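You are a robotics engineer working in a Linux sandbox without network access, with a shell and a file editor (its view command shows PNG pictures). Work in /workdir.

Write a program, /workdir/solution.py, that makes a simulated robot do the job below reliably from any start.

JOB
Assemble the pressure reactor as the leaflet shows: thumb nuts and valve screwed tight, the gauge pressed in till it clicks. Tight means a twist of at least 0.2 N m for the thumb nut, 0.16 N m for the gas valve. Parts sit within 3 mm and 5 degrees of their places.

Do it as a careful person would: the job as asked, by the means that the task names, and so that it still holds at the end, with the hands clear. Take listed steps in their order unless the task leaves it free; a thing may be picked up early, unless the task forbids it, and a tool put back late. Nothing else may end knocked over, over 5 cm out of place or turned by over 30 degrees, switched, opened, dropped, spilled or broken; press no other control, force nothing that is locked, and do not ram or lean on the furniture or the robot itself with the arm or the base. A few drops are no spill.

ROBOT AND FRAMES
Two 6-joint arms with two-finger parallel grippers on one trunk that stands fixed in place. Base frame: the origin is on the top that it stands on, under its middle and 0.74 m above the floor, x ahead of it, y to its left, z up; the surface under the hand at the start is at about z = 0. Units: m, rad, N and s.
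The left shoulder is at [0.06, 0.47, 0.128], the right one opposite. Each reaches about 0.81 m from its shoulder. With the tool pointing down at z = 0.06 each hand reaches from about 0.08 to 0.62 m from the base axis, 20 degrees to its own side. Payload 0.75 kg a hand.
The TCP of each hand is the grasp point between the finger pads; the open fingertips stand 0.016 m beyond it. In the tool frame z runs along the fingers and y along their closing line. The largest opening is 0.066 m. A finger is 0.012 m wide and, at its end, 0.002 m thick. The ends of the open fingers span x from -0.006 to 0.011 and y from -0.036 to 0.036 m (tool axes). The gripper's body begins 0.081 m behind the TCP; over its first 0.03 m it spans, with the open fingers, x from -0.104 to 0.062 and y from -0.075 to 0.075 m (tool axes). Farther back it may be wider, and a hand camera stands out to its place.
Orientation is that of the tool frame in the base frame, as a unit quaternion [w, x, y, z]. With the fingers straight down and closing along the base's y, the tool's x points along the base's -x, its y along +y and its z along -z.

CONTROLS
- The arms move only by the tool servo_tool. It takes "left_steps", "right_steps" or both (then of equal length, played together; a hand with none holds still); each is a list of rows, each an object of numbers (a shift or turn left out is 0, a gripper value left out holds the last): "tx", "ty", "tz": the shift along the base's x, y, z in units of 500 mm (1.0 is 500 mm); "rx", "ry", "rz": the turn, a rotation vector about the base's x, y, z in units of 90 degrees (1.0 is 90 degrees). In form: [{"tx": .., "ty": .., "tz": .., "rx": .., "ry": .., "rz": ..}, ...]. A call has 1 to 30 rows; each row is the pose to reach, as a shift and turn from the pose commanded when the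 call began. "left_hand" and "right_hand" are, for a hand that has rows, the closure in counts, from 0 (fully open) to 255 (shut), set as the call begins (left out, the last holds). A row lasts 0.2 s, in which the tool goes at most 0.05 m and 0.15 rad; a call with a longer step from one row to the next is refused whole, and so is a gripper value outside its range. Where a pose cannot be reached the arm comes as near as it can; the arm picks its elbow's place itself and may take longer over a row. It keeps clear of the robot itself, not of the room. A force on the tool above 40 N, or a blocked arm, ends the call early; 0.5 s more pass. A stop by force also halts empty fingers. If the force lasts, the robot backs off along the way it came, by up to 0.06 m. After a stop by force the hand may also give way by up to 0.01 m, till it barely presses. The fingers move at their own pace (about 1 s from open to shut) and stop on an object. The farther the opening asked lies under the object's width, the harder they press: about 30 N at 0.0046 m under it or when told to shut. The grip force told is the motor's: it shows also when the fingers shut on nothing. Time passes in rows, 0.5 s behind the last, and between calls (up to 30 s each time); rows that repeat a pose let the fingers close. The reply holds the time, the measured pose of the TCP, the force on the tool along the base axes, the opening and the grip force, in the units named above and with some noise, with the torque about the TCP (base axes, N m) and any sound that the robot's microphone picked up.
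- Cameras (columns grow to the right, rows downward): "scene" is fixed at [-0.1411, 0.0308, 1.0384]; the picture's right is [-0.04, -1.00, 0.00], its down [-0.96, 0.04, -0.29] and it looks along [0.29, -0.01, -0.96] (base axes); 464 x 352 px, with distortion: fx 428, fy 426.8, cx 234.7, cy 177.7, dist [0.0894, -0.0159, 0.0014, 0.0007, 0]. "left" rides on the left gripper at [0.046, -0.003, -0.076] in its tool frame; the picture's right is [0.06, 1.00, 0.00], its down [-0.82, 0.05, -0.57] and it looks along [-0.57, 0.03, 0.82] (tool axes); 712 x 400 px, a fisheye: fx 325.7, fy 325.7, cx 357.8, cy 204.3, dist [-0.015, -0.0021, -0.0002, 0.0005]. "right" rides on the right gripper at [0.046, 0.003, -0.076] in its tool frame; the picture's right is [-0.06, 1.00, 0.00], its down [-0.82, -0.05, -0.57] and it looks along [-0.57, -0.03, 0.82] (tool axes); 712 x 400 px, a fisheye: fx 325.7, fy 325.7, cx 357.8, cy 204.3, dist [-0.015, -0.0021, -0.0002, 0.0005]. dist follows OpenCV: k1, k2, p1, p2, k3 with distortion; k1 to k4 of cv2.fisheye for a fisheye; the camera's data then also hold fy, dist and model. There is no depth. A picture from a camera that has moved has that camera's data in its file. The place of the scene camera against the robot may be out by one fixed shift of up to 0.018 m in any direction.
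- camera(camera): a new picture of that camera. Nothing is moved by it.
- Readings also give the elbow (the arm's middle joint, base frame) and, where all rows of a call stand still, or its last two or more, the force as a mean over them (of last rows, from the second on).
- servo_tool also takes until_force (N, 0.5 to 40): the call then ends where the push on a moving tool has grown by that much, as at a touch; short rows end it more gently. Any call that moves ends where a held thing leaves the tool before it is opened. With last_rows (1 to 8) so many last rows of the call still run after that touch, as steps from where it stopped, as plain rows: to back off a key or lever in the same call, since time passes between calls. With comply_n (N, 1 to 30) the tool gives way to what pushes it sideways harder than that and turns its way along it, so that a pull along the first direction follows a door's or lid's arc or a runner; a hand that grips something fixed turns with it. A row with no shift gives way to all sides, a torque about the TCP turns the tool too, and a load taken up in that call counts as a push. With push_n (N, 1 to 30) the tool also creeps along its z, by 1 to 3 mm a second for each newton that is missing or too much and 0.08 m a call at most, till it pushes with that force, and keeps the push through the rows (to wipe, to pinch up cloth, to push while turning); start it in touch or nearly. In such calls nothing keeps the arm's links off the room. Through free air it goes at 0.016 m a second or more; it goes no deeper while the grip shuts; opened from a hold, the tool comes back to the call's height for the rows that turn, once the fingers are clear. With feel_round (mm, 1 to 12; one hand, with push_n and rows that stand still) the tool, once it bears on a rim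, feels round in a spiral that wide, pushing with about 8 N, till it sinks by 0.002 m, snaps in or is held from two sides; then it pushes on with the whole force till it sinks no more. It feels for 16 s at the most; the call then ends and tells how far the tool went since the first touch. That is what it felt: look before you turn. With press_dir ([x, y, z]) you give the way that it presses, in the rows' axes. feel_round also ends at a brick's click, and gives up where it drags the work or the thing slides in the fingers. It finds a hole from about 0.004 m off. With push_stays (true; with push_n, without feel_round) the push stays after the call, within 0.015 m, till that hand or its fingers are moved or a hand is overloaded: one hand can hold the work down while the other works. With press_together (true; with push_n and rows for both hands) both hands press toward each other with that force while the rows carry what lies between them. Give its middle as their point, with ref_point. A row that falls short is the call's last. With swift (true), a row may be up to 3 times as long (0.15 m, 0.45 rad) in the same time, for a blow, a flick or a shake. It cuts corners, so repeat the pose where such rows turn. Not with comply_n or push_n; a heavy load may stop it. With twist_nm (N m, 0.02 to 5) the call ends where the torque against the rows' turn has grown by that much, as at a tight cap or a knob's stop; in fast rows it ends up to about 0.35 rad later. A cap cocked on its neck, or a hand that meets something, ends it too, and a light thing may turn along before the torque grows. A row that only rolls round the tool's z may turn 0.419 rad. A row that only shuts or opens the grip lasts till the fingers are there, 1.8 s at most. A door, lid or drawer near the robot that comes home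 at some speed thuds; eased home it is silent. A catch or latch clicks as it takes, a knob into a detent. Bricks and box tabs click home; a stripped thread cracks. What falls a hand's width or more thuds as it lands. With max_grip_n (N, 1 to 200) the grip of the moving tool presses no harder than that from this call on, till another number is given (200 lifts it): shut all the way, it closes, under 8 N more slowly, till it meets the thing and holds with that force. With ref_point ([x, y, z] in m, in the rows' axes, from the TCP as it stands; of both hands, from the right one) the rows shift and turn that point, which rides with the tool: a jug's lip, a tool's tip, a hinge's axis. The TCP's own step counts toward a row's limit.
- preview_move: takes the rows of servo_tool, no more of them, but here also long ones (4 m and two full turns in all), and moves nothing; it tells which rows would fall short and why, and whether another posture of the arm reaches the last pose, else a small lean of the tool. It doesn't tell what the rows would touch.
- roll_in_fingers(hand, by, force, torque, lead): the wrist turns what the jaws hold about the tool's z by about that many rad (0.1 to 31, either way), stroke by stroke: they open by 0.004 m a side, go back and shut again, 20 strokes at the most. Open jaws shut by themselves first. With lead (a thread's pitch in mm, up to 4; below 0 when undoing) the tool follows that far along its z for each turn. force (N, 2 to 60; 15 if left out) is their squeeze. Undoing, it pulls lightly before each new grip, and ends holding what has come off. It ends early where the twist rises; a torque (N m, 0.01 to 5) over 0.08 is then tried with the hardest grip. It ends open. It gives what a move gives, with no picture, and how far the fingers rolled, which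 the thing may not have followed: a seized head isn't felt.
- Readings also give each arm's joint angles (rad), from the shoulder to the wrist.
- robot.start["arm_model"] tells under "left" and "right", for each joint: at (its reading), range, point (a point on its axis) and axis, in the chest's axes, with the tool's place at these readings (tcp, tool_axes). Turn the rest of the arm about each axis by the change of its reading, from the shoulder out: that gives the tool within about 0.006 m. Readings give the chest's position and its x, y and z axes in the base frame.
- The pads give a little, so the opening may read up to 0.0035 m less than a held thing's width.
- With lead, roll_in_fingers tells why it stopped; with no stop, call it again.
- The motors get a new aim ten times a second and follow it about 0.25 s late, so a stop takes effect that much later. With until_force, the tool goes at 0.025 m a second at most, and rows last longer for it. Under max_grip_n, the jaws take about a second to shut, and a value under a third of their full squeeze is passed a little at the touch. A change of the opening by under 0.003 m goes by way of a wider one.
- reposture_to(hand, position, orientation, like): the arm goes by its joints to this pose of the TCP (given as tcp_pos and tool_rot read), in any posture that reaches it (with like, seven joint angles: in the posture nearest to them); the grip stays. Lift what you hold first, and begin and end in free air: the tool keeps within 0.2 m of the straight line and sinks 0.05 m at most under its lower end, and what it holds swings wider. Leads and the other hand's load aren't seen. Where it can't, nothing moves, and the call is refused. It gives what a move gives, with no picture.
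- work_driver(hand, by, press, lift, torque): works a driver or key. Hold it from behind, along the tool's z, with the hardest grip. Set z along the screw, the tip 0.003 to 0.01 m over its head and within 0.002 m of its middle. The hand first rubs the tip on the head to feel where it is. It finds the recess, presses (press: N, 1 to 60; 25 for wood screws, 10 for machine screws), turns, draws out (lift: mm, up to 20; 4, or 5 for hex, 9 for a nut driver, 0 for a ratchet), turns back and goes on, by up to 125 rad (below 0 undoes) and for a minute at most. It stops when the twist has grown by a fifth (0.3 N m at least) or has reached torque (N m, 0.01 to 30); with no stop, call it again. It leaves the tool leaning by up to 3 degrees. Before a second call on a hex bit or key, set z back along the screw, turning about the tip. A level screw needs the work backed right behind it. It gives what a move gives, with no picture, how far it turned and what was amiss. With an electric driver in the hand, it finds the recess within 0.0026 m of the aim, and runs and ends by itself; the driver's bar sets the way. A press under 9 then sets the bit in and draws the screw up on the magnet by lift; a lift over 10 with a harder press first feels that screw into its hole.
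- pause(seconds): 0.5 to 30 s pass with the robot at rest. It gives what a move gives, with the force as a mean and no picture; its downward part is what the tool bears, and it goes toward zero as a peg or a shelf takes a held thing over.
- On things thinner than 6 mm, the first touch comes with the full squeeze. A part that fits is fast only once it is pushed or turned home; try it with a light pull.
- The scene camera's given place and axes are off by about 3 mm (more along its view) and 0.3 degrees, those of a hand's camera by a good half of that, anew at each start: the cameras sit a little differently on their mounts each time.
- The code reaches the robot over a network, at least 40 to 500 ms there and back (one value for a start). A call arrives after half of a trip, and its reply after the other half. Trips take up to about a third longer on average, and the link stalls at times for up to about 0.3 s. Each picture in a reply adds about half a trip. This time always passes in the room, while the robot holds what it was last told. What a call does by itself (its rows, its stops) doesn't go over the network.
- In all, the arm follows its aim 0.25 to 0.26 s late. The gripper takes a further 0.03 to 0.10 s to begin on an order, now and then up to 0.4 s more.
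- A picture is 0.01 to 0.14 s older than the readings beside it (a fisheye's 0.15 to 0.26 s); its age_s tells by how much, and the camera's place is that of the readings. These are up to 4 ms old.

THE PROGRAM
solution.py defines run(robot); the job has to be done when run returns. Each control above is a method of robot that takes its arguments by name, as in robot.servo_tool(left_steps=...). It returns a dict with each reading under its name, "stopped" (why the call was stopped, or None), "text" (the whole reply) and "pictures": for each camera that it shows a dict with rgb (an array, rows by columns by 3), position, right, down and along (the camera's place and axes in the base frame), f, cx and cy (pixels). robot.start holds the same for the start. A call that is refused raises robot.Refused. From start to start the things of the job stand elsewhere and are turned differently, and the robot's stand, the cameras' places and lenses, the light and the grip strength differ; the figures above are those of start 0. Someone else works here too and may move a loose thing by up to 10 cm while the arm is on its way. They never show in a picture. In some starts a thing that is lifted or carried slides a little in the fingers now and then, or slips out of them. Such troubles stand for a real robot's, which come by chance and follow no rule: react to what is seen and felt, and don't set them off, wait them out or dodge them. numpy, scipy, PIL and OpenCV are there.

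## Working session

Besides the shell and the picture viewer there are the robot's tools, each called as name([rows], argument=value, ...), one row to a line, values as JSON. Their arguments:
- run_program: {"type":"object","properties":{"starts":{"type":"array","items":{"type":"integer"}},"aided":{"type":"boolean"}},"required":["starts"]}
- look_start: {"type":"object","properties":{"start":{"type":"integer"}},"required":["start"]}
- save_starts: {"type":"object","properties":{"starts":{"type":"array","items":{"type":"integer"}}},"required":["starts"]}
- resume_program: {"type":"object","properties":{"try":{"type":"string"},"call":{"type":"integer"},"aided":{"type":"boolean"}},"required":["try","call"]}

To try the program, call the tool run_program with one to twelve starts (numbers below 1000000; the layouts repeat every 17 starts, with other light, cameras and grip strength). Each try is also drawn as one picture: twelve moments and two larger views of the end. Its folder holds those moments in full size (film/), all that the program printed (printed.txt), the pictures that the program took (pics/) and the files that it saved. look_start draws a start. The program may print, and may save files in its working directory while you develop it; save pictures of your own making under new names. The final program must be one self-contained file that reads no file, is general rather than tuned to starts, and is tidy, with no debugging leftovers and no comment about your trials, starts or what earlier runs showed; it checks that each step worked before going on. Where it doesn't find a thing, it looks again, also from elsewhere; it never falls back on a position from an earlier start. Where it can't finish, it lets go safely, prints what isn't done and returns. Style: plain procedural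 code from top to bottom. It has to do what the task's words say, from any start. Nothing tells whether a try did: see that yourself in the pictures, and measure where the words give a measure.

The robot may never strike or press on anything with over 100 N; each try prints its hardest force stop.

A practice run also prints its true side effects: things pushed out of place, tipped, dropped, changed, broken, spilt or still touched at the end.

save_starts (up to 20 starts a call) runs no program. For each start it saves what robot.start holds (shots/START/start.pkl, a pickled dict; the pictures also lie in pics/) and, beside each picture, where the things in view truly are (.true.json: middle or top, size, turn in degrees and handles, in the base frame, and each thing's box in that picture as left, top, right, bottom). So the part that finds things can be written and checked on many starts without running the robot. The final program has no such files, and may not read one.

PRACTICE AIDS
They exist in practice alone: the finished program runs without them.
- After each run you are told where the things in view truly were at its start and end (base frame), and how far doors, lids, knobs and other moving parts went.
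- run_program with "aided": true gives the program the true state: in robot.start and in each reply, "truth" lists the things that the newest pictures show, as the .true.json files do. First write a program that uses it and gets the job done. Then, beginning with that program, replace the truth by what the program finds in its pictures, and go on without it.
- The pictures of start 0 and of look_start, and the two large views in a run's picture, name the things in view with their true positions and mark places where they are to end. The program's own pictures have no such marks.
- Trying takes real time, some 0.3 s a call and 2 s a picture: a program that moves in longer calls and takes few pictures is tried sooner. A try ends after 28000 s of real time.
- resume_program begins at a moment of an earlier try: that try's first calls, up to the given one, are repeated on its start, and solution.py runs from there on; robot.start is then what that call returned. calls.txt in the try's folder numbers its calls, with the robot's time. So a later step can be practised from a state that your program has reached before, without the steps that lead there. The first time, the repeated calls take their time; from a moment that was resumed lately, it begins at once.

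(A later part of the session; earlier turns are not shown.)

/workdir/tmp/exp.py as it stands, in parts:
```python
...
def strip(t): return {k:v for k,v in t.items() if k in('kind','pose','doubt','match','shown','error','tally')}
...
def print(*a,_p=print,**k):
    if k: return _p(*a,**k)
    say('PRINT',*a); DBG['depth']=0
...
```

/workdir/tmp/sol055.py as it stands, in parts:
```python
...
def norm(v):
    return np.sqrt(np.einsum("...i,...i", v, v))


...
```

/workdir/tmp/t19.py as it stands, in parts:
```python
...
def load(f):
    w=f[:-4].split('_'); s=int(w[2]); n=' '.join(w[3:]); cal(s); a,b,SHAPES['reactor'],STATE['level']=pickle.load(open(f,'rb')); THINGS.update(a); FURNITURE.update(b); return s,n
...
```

View /workdir/runs/055_start267/film.png

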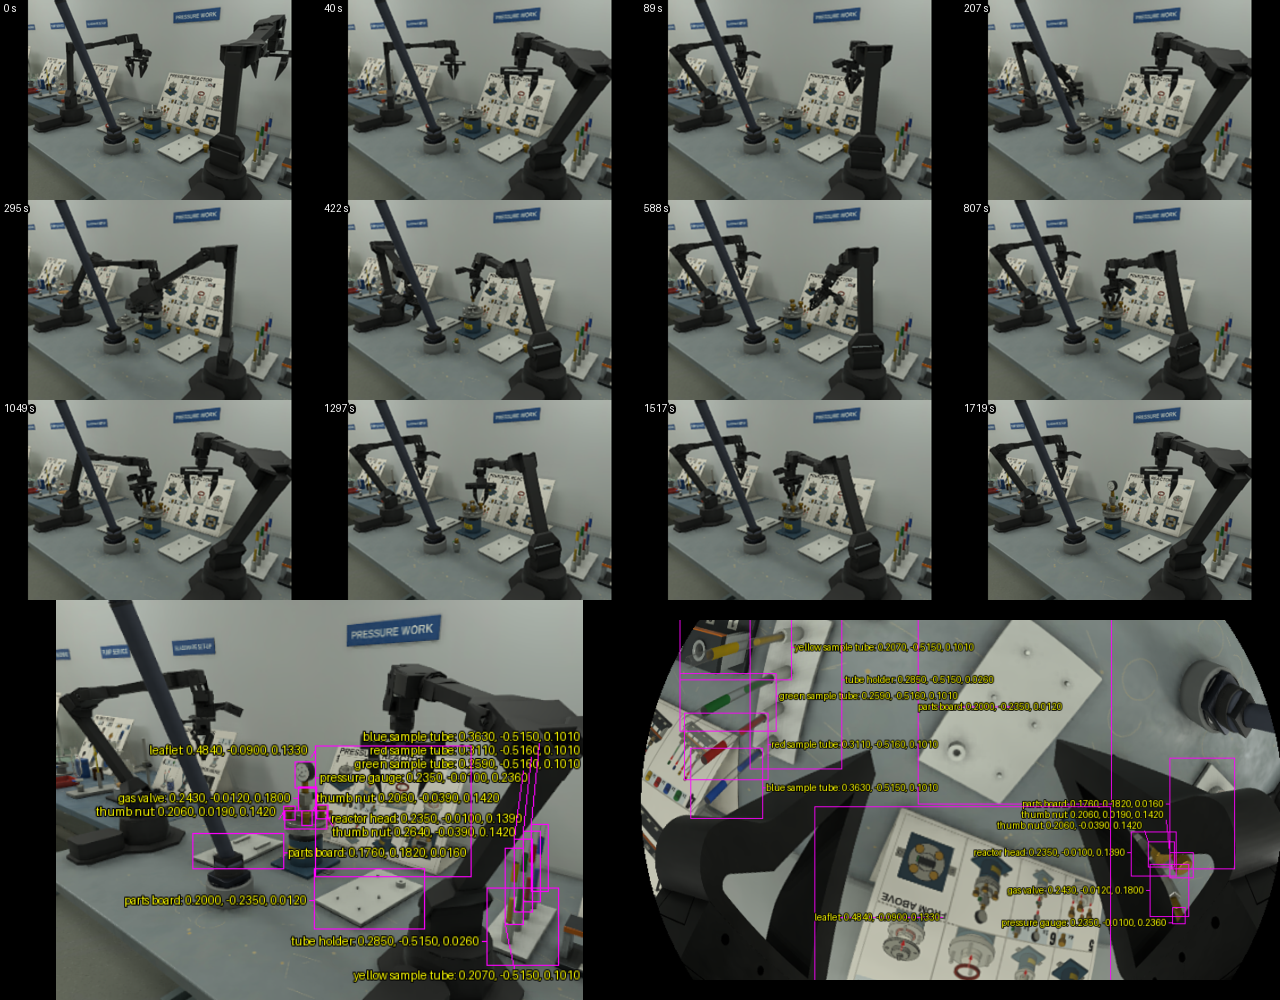

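```bash
cd /workdir && cat > tmp/check055.py <<'EOF'
import json, glob, re, sys, cv2, numpy as np
C = {258:(.335,-.06),259:(.285,.09),260:(.285,-.01),261:(.235,-.06),262:(.285,-.06),263:(.285,-.01),264:(.285,-.01),265:(.285,-.06),266:(.235,.04),267:(.235,-.01)}
def proj(j, P):
    R = np.array([j['right'], j['down'], j['along']]); p = R @ (np.array(P) - j['position'])
    r = np.hypot(*p[:2]) + 1e-9; a = np.arctan2(r, p[2])
    return np.array([j['cx'], j['cy']]) + p[:2] / r * a * j['f'], np.linalg.norm(p), a
def crop(f, P, half, size):
    j = json.load(open(f[:-4] + '.json')); j = j.get('camera', j) if isinstance(j.get('camera'), dict) else j
    px, d, a = proj(j, P)
    if a > 0.8 or not (20 < px[1] < 380): return None
    w = int(half / d * j['f'])
    im = cv2.getRectSubPix(cv2.imread(f), (2 * w, 2 * w), tuple(map(float, px)))
    return cv2.resize(im, (size, size), interpolation=cv2.INTER_CUBIC)
def pics(s): return sorted([f for f in glob.glob(f'runs/055_start{s}/pics/*.png') if 'scene' not in f], key=lambda f: int(re.findall(r'(\d+)_\w+\.png', f)[0]))
def label(im, t): cv2.putText(im, t, (3, 14), 0, 0.45, (0, 255, 255), 1); return im
tiles = []
for s in C:
    best = None
    for f in pics(s):
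        if int(re.findall(r'(\d+)_\w+\.png', f)[0]) > 330: break
        im = crop(f, [*C[s], 0.112], 0.06, 250)
        if im is None: continue
        m = im[70:180, 50:200].astype(float) + 6
        red = ((m[..., 2] / m[..., 1] > 1.7) & (m[..., 2] / m[..., 0] > 1.6) & (m[..., 1] / m[..., 0] < 1.4)).mean()
        if red > 0.03: best = label(im, f'{s} {f.split("/")[-1]}')
    tiles.append(best if best is not None else np.zeros((250, 250, 3), np.uint8))
cv2.imwrite('tmp/sheet055_gasket.png', np.vstack([np.hstack(tiles[:5]), np.hstack(tiles[5:])]))
tiles = [label(im, f.split('/')[-1]) for f in pics(267)[-26:] for im in [crop(f, [*C[267], 0.16], 0.08, 310)] if im is not None][-16:]
tiles += [np.zeros_like(tiles[0])] * (-len(tiles) % 4)
cv2.imwrite('tmp/sheet055_267.png', np.vstack([np.hstack(tiles[k:k + 4]) for k in range(0, len(tiles), 4)]))
EOF
python tmp/check055.py; for s in 258 259 260 261 262 263 264 265 266 267; do echo "== $s: $(grep -ci 'click\|snap' runs/055_start$s/calls.txt) clicks, $(grep -ci 'thud' runs/055_start$s/calls.txt) thuds, $(grep -ci 'crack' runs/055_start$s/calls.txt) cracks"; grep -i 'left the tool\|thud' runs/055_start$s/calls.txt | cut -c1-200; done; head -c 900 runs/055_start260/calls.txt
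```

```text
== 258: 0 clicks, 0 thuds, 0 cracks
== 259: 0 clicks, 0 thuds, 0 cracks
== 260: 0 clicks, 0 thuds, 0 cracks
== 261: 0 clicks, 0 thuds, 0 cracks
== 262: 0 clicks, 0 thuds, 0 cracks
== 263: 0 clicks, 0 thuds, 0 cracks
== 264: 0 clicks, 0 thuds, 0 cracks
== 265: 0 clicks, 0 thuds, 0 cracks
== 266: 0 clicks, 0 thuds, 0 cracks
== 267: 0 clicks, 0 thuds, 0 cracks
1 0.8 s reposture_to
2 4.0 s servo_tool
3 4.8 s reposture_to
4 10.9 s servo_tool
5 11.0 s camera
6 14.7 s servo_tool
7 14.8 s camera
8 18.7 s servo_tool
9 18.8 s camera
10 22.3 s servo_tool
11 22.6 s camera
12 25.9 s servo_tool
13 26.0 s camera
14 28.9 s servo_tool
15 29.0 s camera
16 32.0 s servo_tool
17 32.1 s camera
18 34.8 s servo_tool
19 34.9 s camera
20 38.0 s servo_tool
21 38.1 s camera
22 41.4 s servo_tool
23 41.5 s camera
24 48.2 s servo_tool
25 49.0 s servo_tool
26 50.6 s servo_tool
27 56.7 s servo_tool
28 56.8 s camera
29 60.5 s servo_tool
30 60.6 s camera
31 64.5 s servo_tool
32 64.5 s camera
33 68.1 s servo_tool
34 68.2 s camera
35 71.4 s servo_tool
36 71.5 s camera
37 74.4 s servo_tool
38 74.5 s camera
39 77.6 s servo_tool
40 77.7 s camera
41 80.4 s servo_tool
42 80.5 s camera
43 83.6 s servo_tool
44 83.7 s camera
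45 87.0 s servo_tool
46 87.1 s camera
47 123.3 s servo_tool
```

View /workdir/tmp/sheet055_gasket.png

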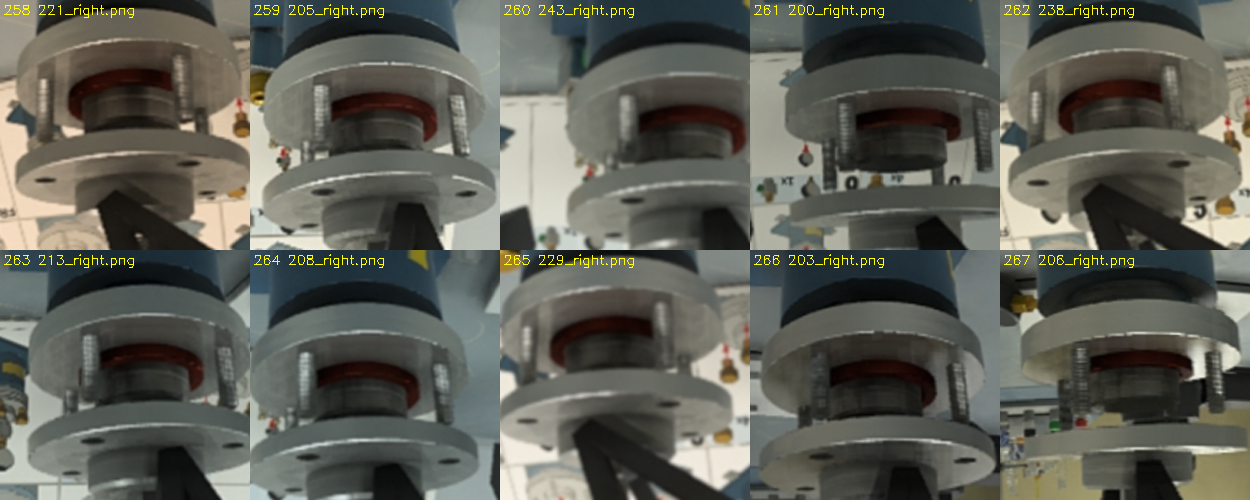

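View /workdir/tmp/sheet055_267.png

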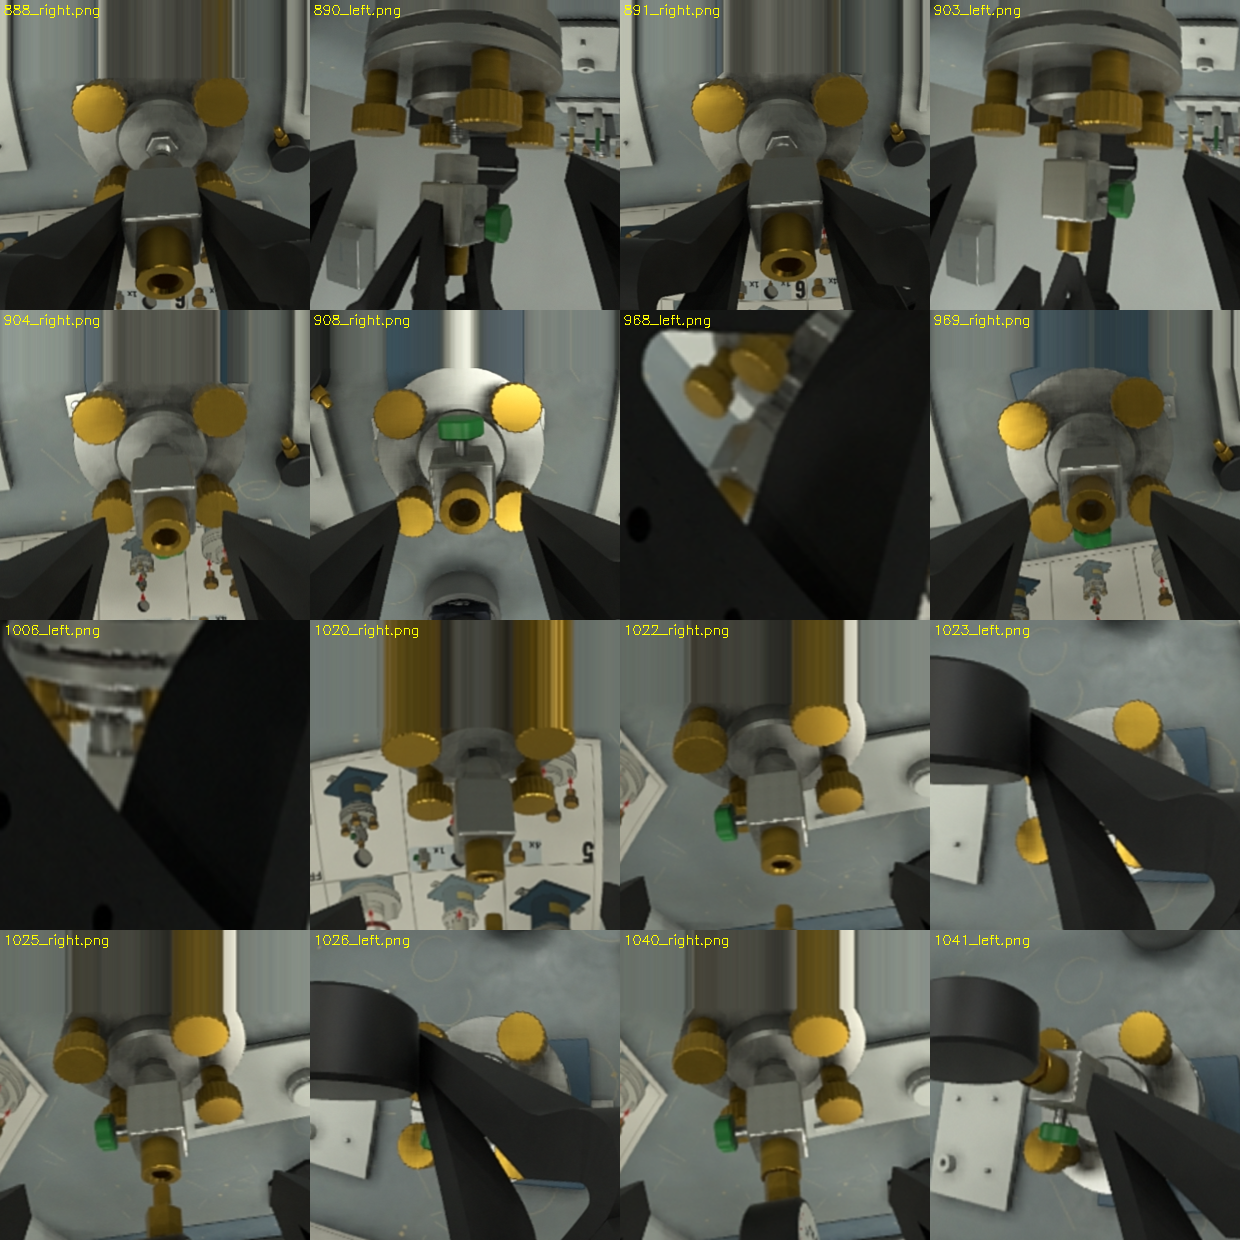

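```bash
cd /workdir && cat > tmp/check055b.py <<'EOF'
exec(open('tmp/check055.py').read().split('tiles = []')[0])
num = lambda f: int(re.findall(r'(\d+)_\w+\.png', f)[0])
rows = []
for s in C:
    found = []
    for f in pics(s):
        if num(f) > 260: break
        if num(f) < 60: continue
        im = crop(f, [*C[s], 0.112], 0.06, 128)
        if im is None: continue
        m = im[36:92, 26:102].astype(float) + 6
        red = ((m[..., 2] / m[..., 1] > 1.7) & (m[..., 2] / m[..., 0] > 1.6) & (m[..., 1] / m[..., 0] < 1.4)).mean()
        if red > 0.03: found.append(label(im, f'{s} {num(f)}'))
    found = found[-10:]
    rows.append(np.hstack([np.zeros((128, 128, 3), np.uint8)] * (10 - len(found)) + found))
cv2.imwrite('tmp/sheet055_lid.png', np.vstack(rows))
rows = []
for s in (260, 262):
    pauses = [int(l.split()[0]) for l in open(f'runs/055_start{s}/calls.txt') if 'pause' in l]
    print(s, 'pauses', pauses, [l.strip() for l in open(f'runs/055_start{s}/calls.txt')][pauses[0]-6:pauses[0]+8])
    P = pics(s)
    cams = [int(l.split()[0]) for l in open(f'runs/055_start{s}/calls.txt') if 'camera' in l]
    P = P[-len(cams):]
    k = np.searchsorted(cams, pauses[0])
    t = [label(cv2.resize(cv2.imread(f), (427, 240)), f'{s} {f.split("/")[-1]} {"before" if i < 3 else "after"}') for i, f in enumerate(P[k-3:k+3])]
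    rows += [np.hstack(t[:3]), np.hstack(t[3:])]
cv2.imwrite('tmp/sheet055_slip.png', np.vstack(rows))
EOF
python tmp/check055b.py
```

```text
260 pauses [101] ['96 207.2 s servo_tool', '97 207.3 s camera', '98 209.1 s servo_tool', '99 210.8 s servo_tool', '100 213.5 s servo_tool', '101 215.1 s pause', '102 215.9 s reposture_to', '103 216.9 s servo_tool', '104 218.5 s servo_tool', '105 220.1 s servo_tool', '106 223.6 s servo_tool', '107 223.7 s camera', '108 229.2 s servo_tool', '109 229.3 s camera']
262 pauses [101] ['96 233.1 s servo_tool', '97 234.2 s servo_tool', '98 236.1 s servo_tool', '99 238.2 s servo_tool', '100 240.9 s servo_tool', '101 242.7 s pause', '102 243.8 s reposture_to', '103 244.9 s servo_tool', '104 246.8 s servo_tool', '105 248.4 s servo_tool', '106 250.6 s servo_tool', '107 251.0 s camera', '108 257.8 s servo_tool', '109 258.1 s camera']
```

View /workdir/tmp/sheet055_lid.png

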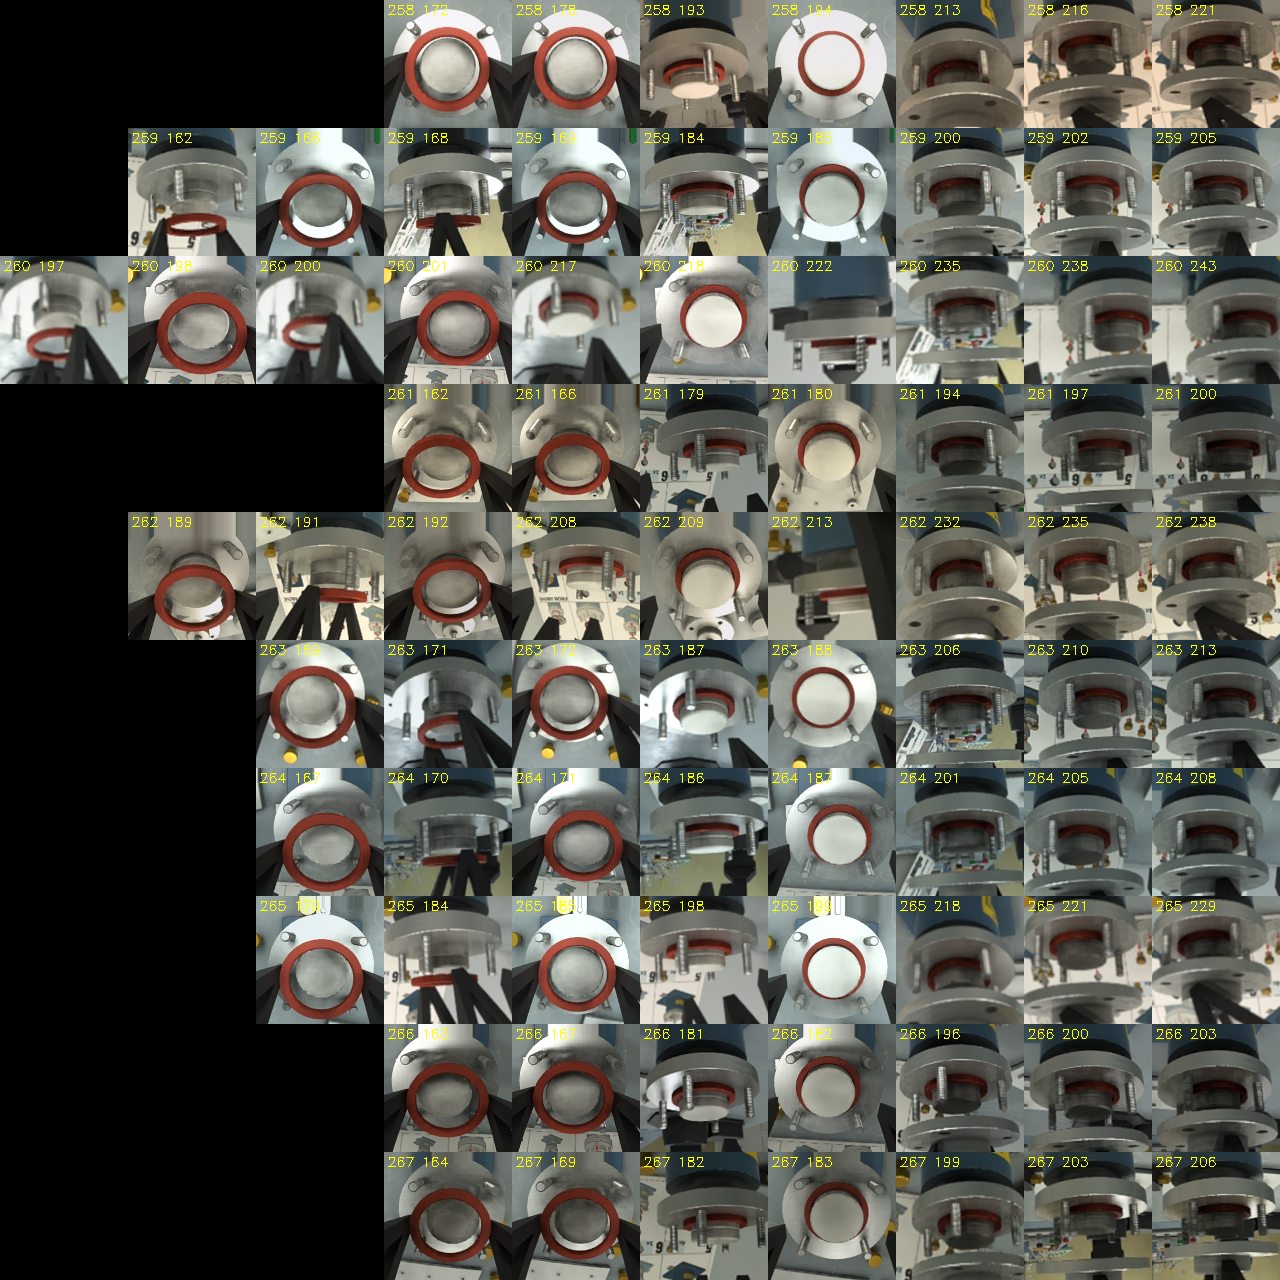

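View /workdir/tmp/sheet055_slip.png

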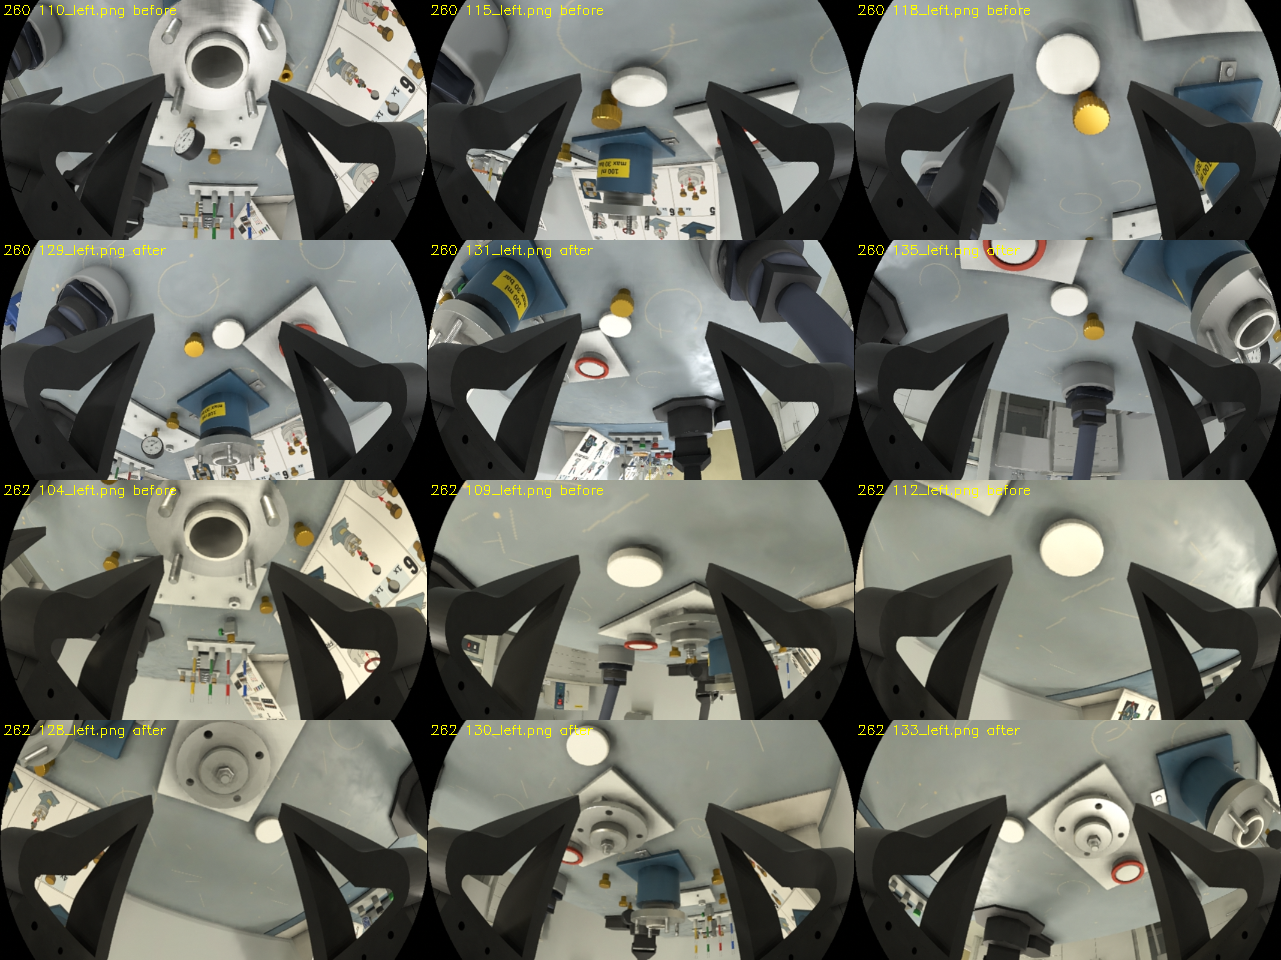

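```bash
cd /workdir && cmp solution.py runs/055_start267/solution.py && echo "solution.py is the file that was tried" && grep -n "^import\|^from" solution.py && grep -n -i "#.*\(start [0-9]\|trial\|earlier run\|debug\|todo\)" solution.py
```

```text
solution.py is the file that was tried
7:import cv2
8:import numpy as np
9:from scipy.spatial.transform import Rotation
```

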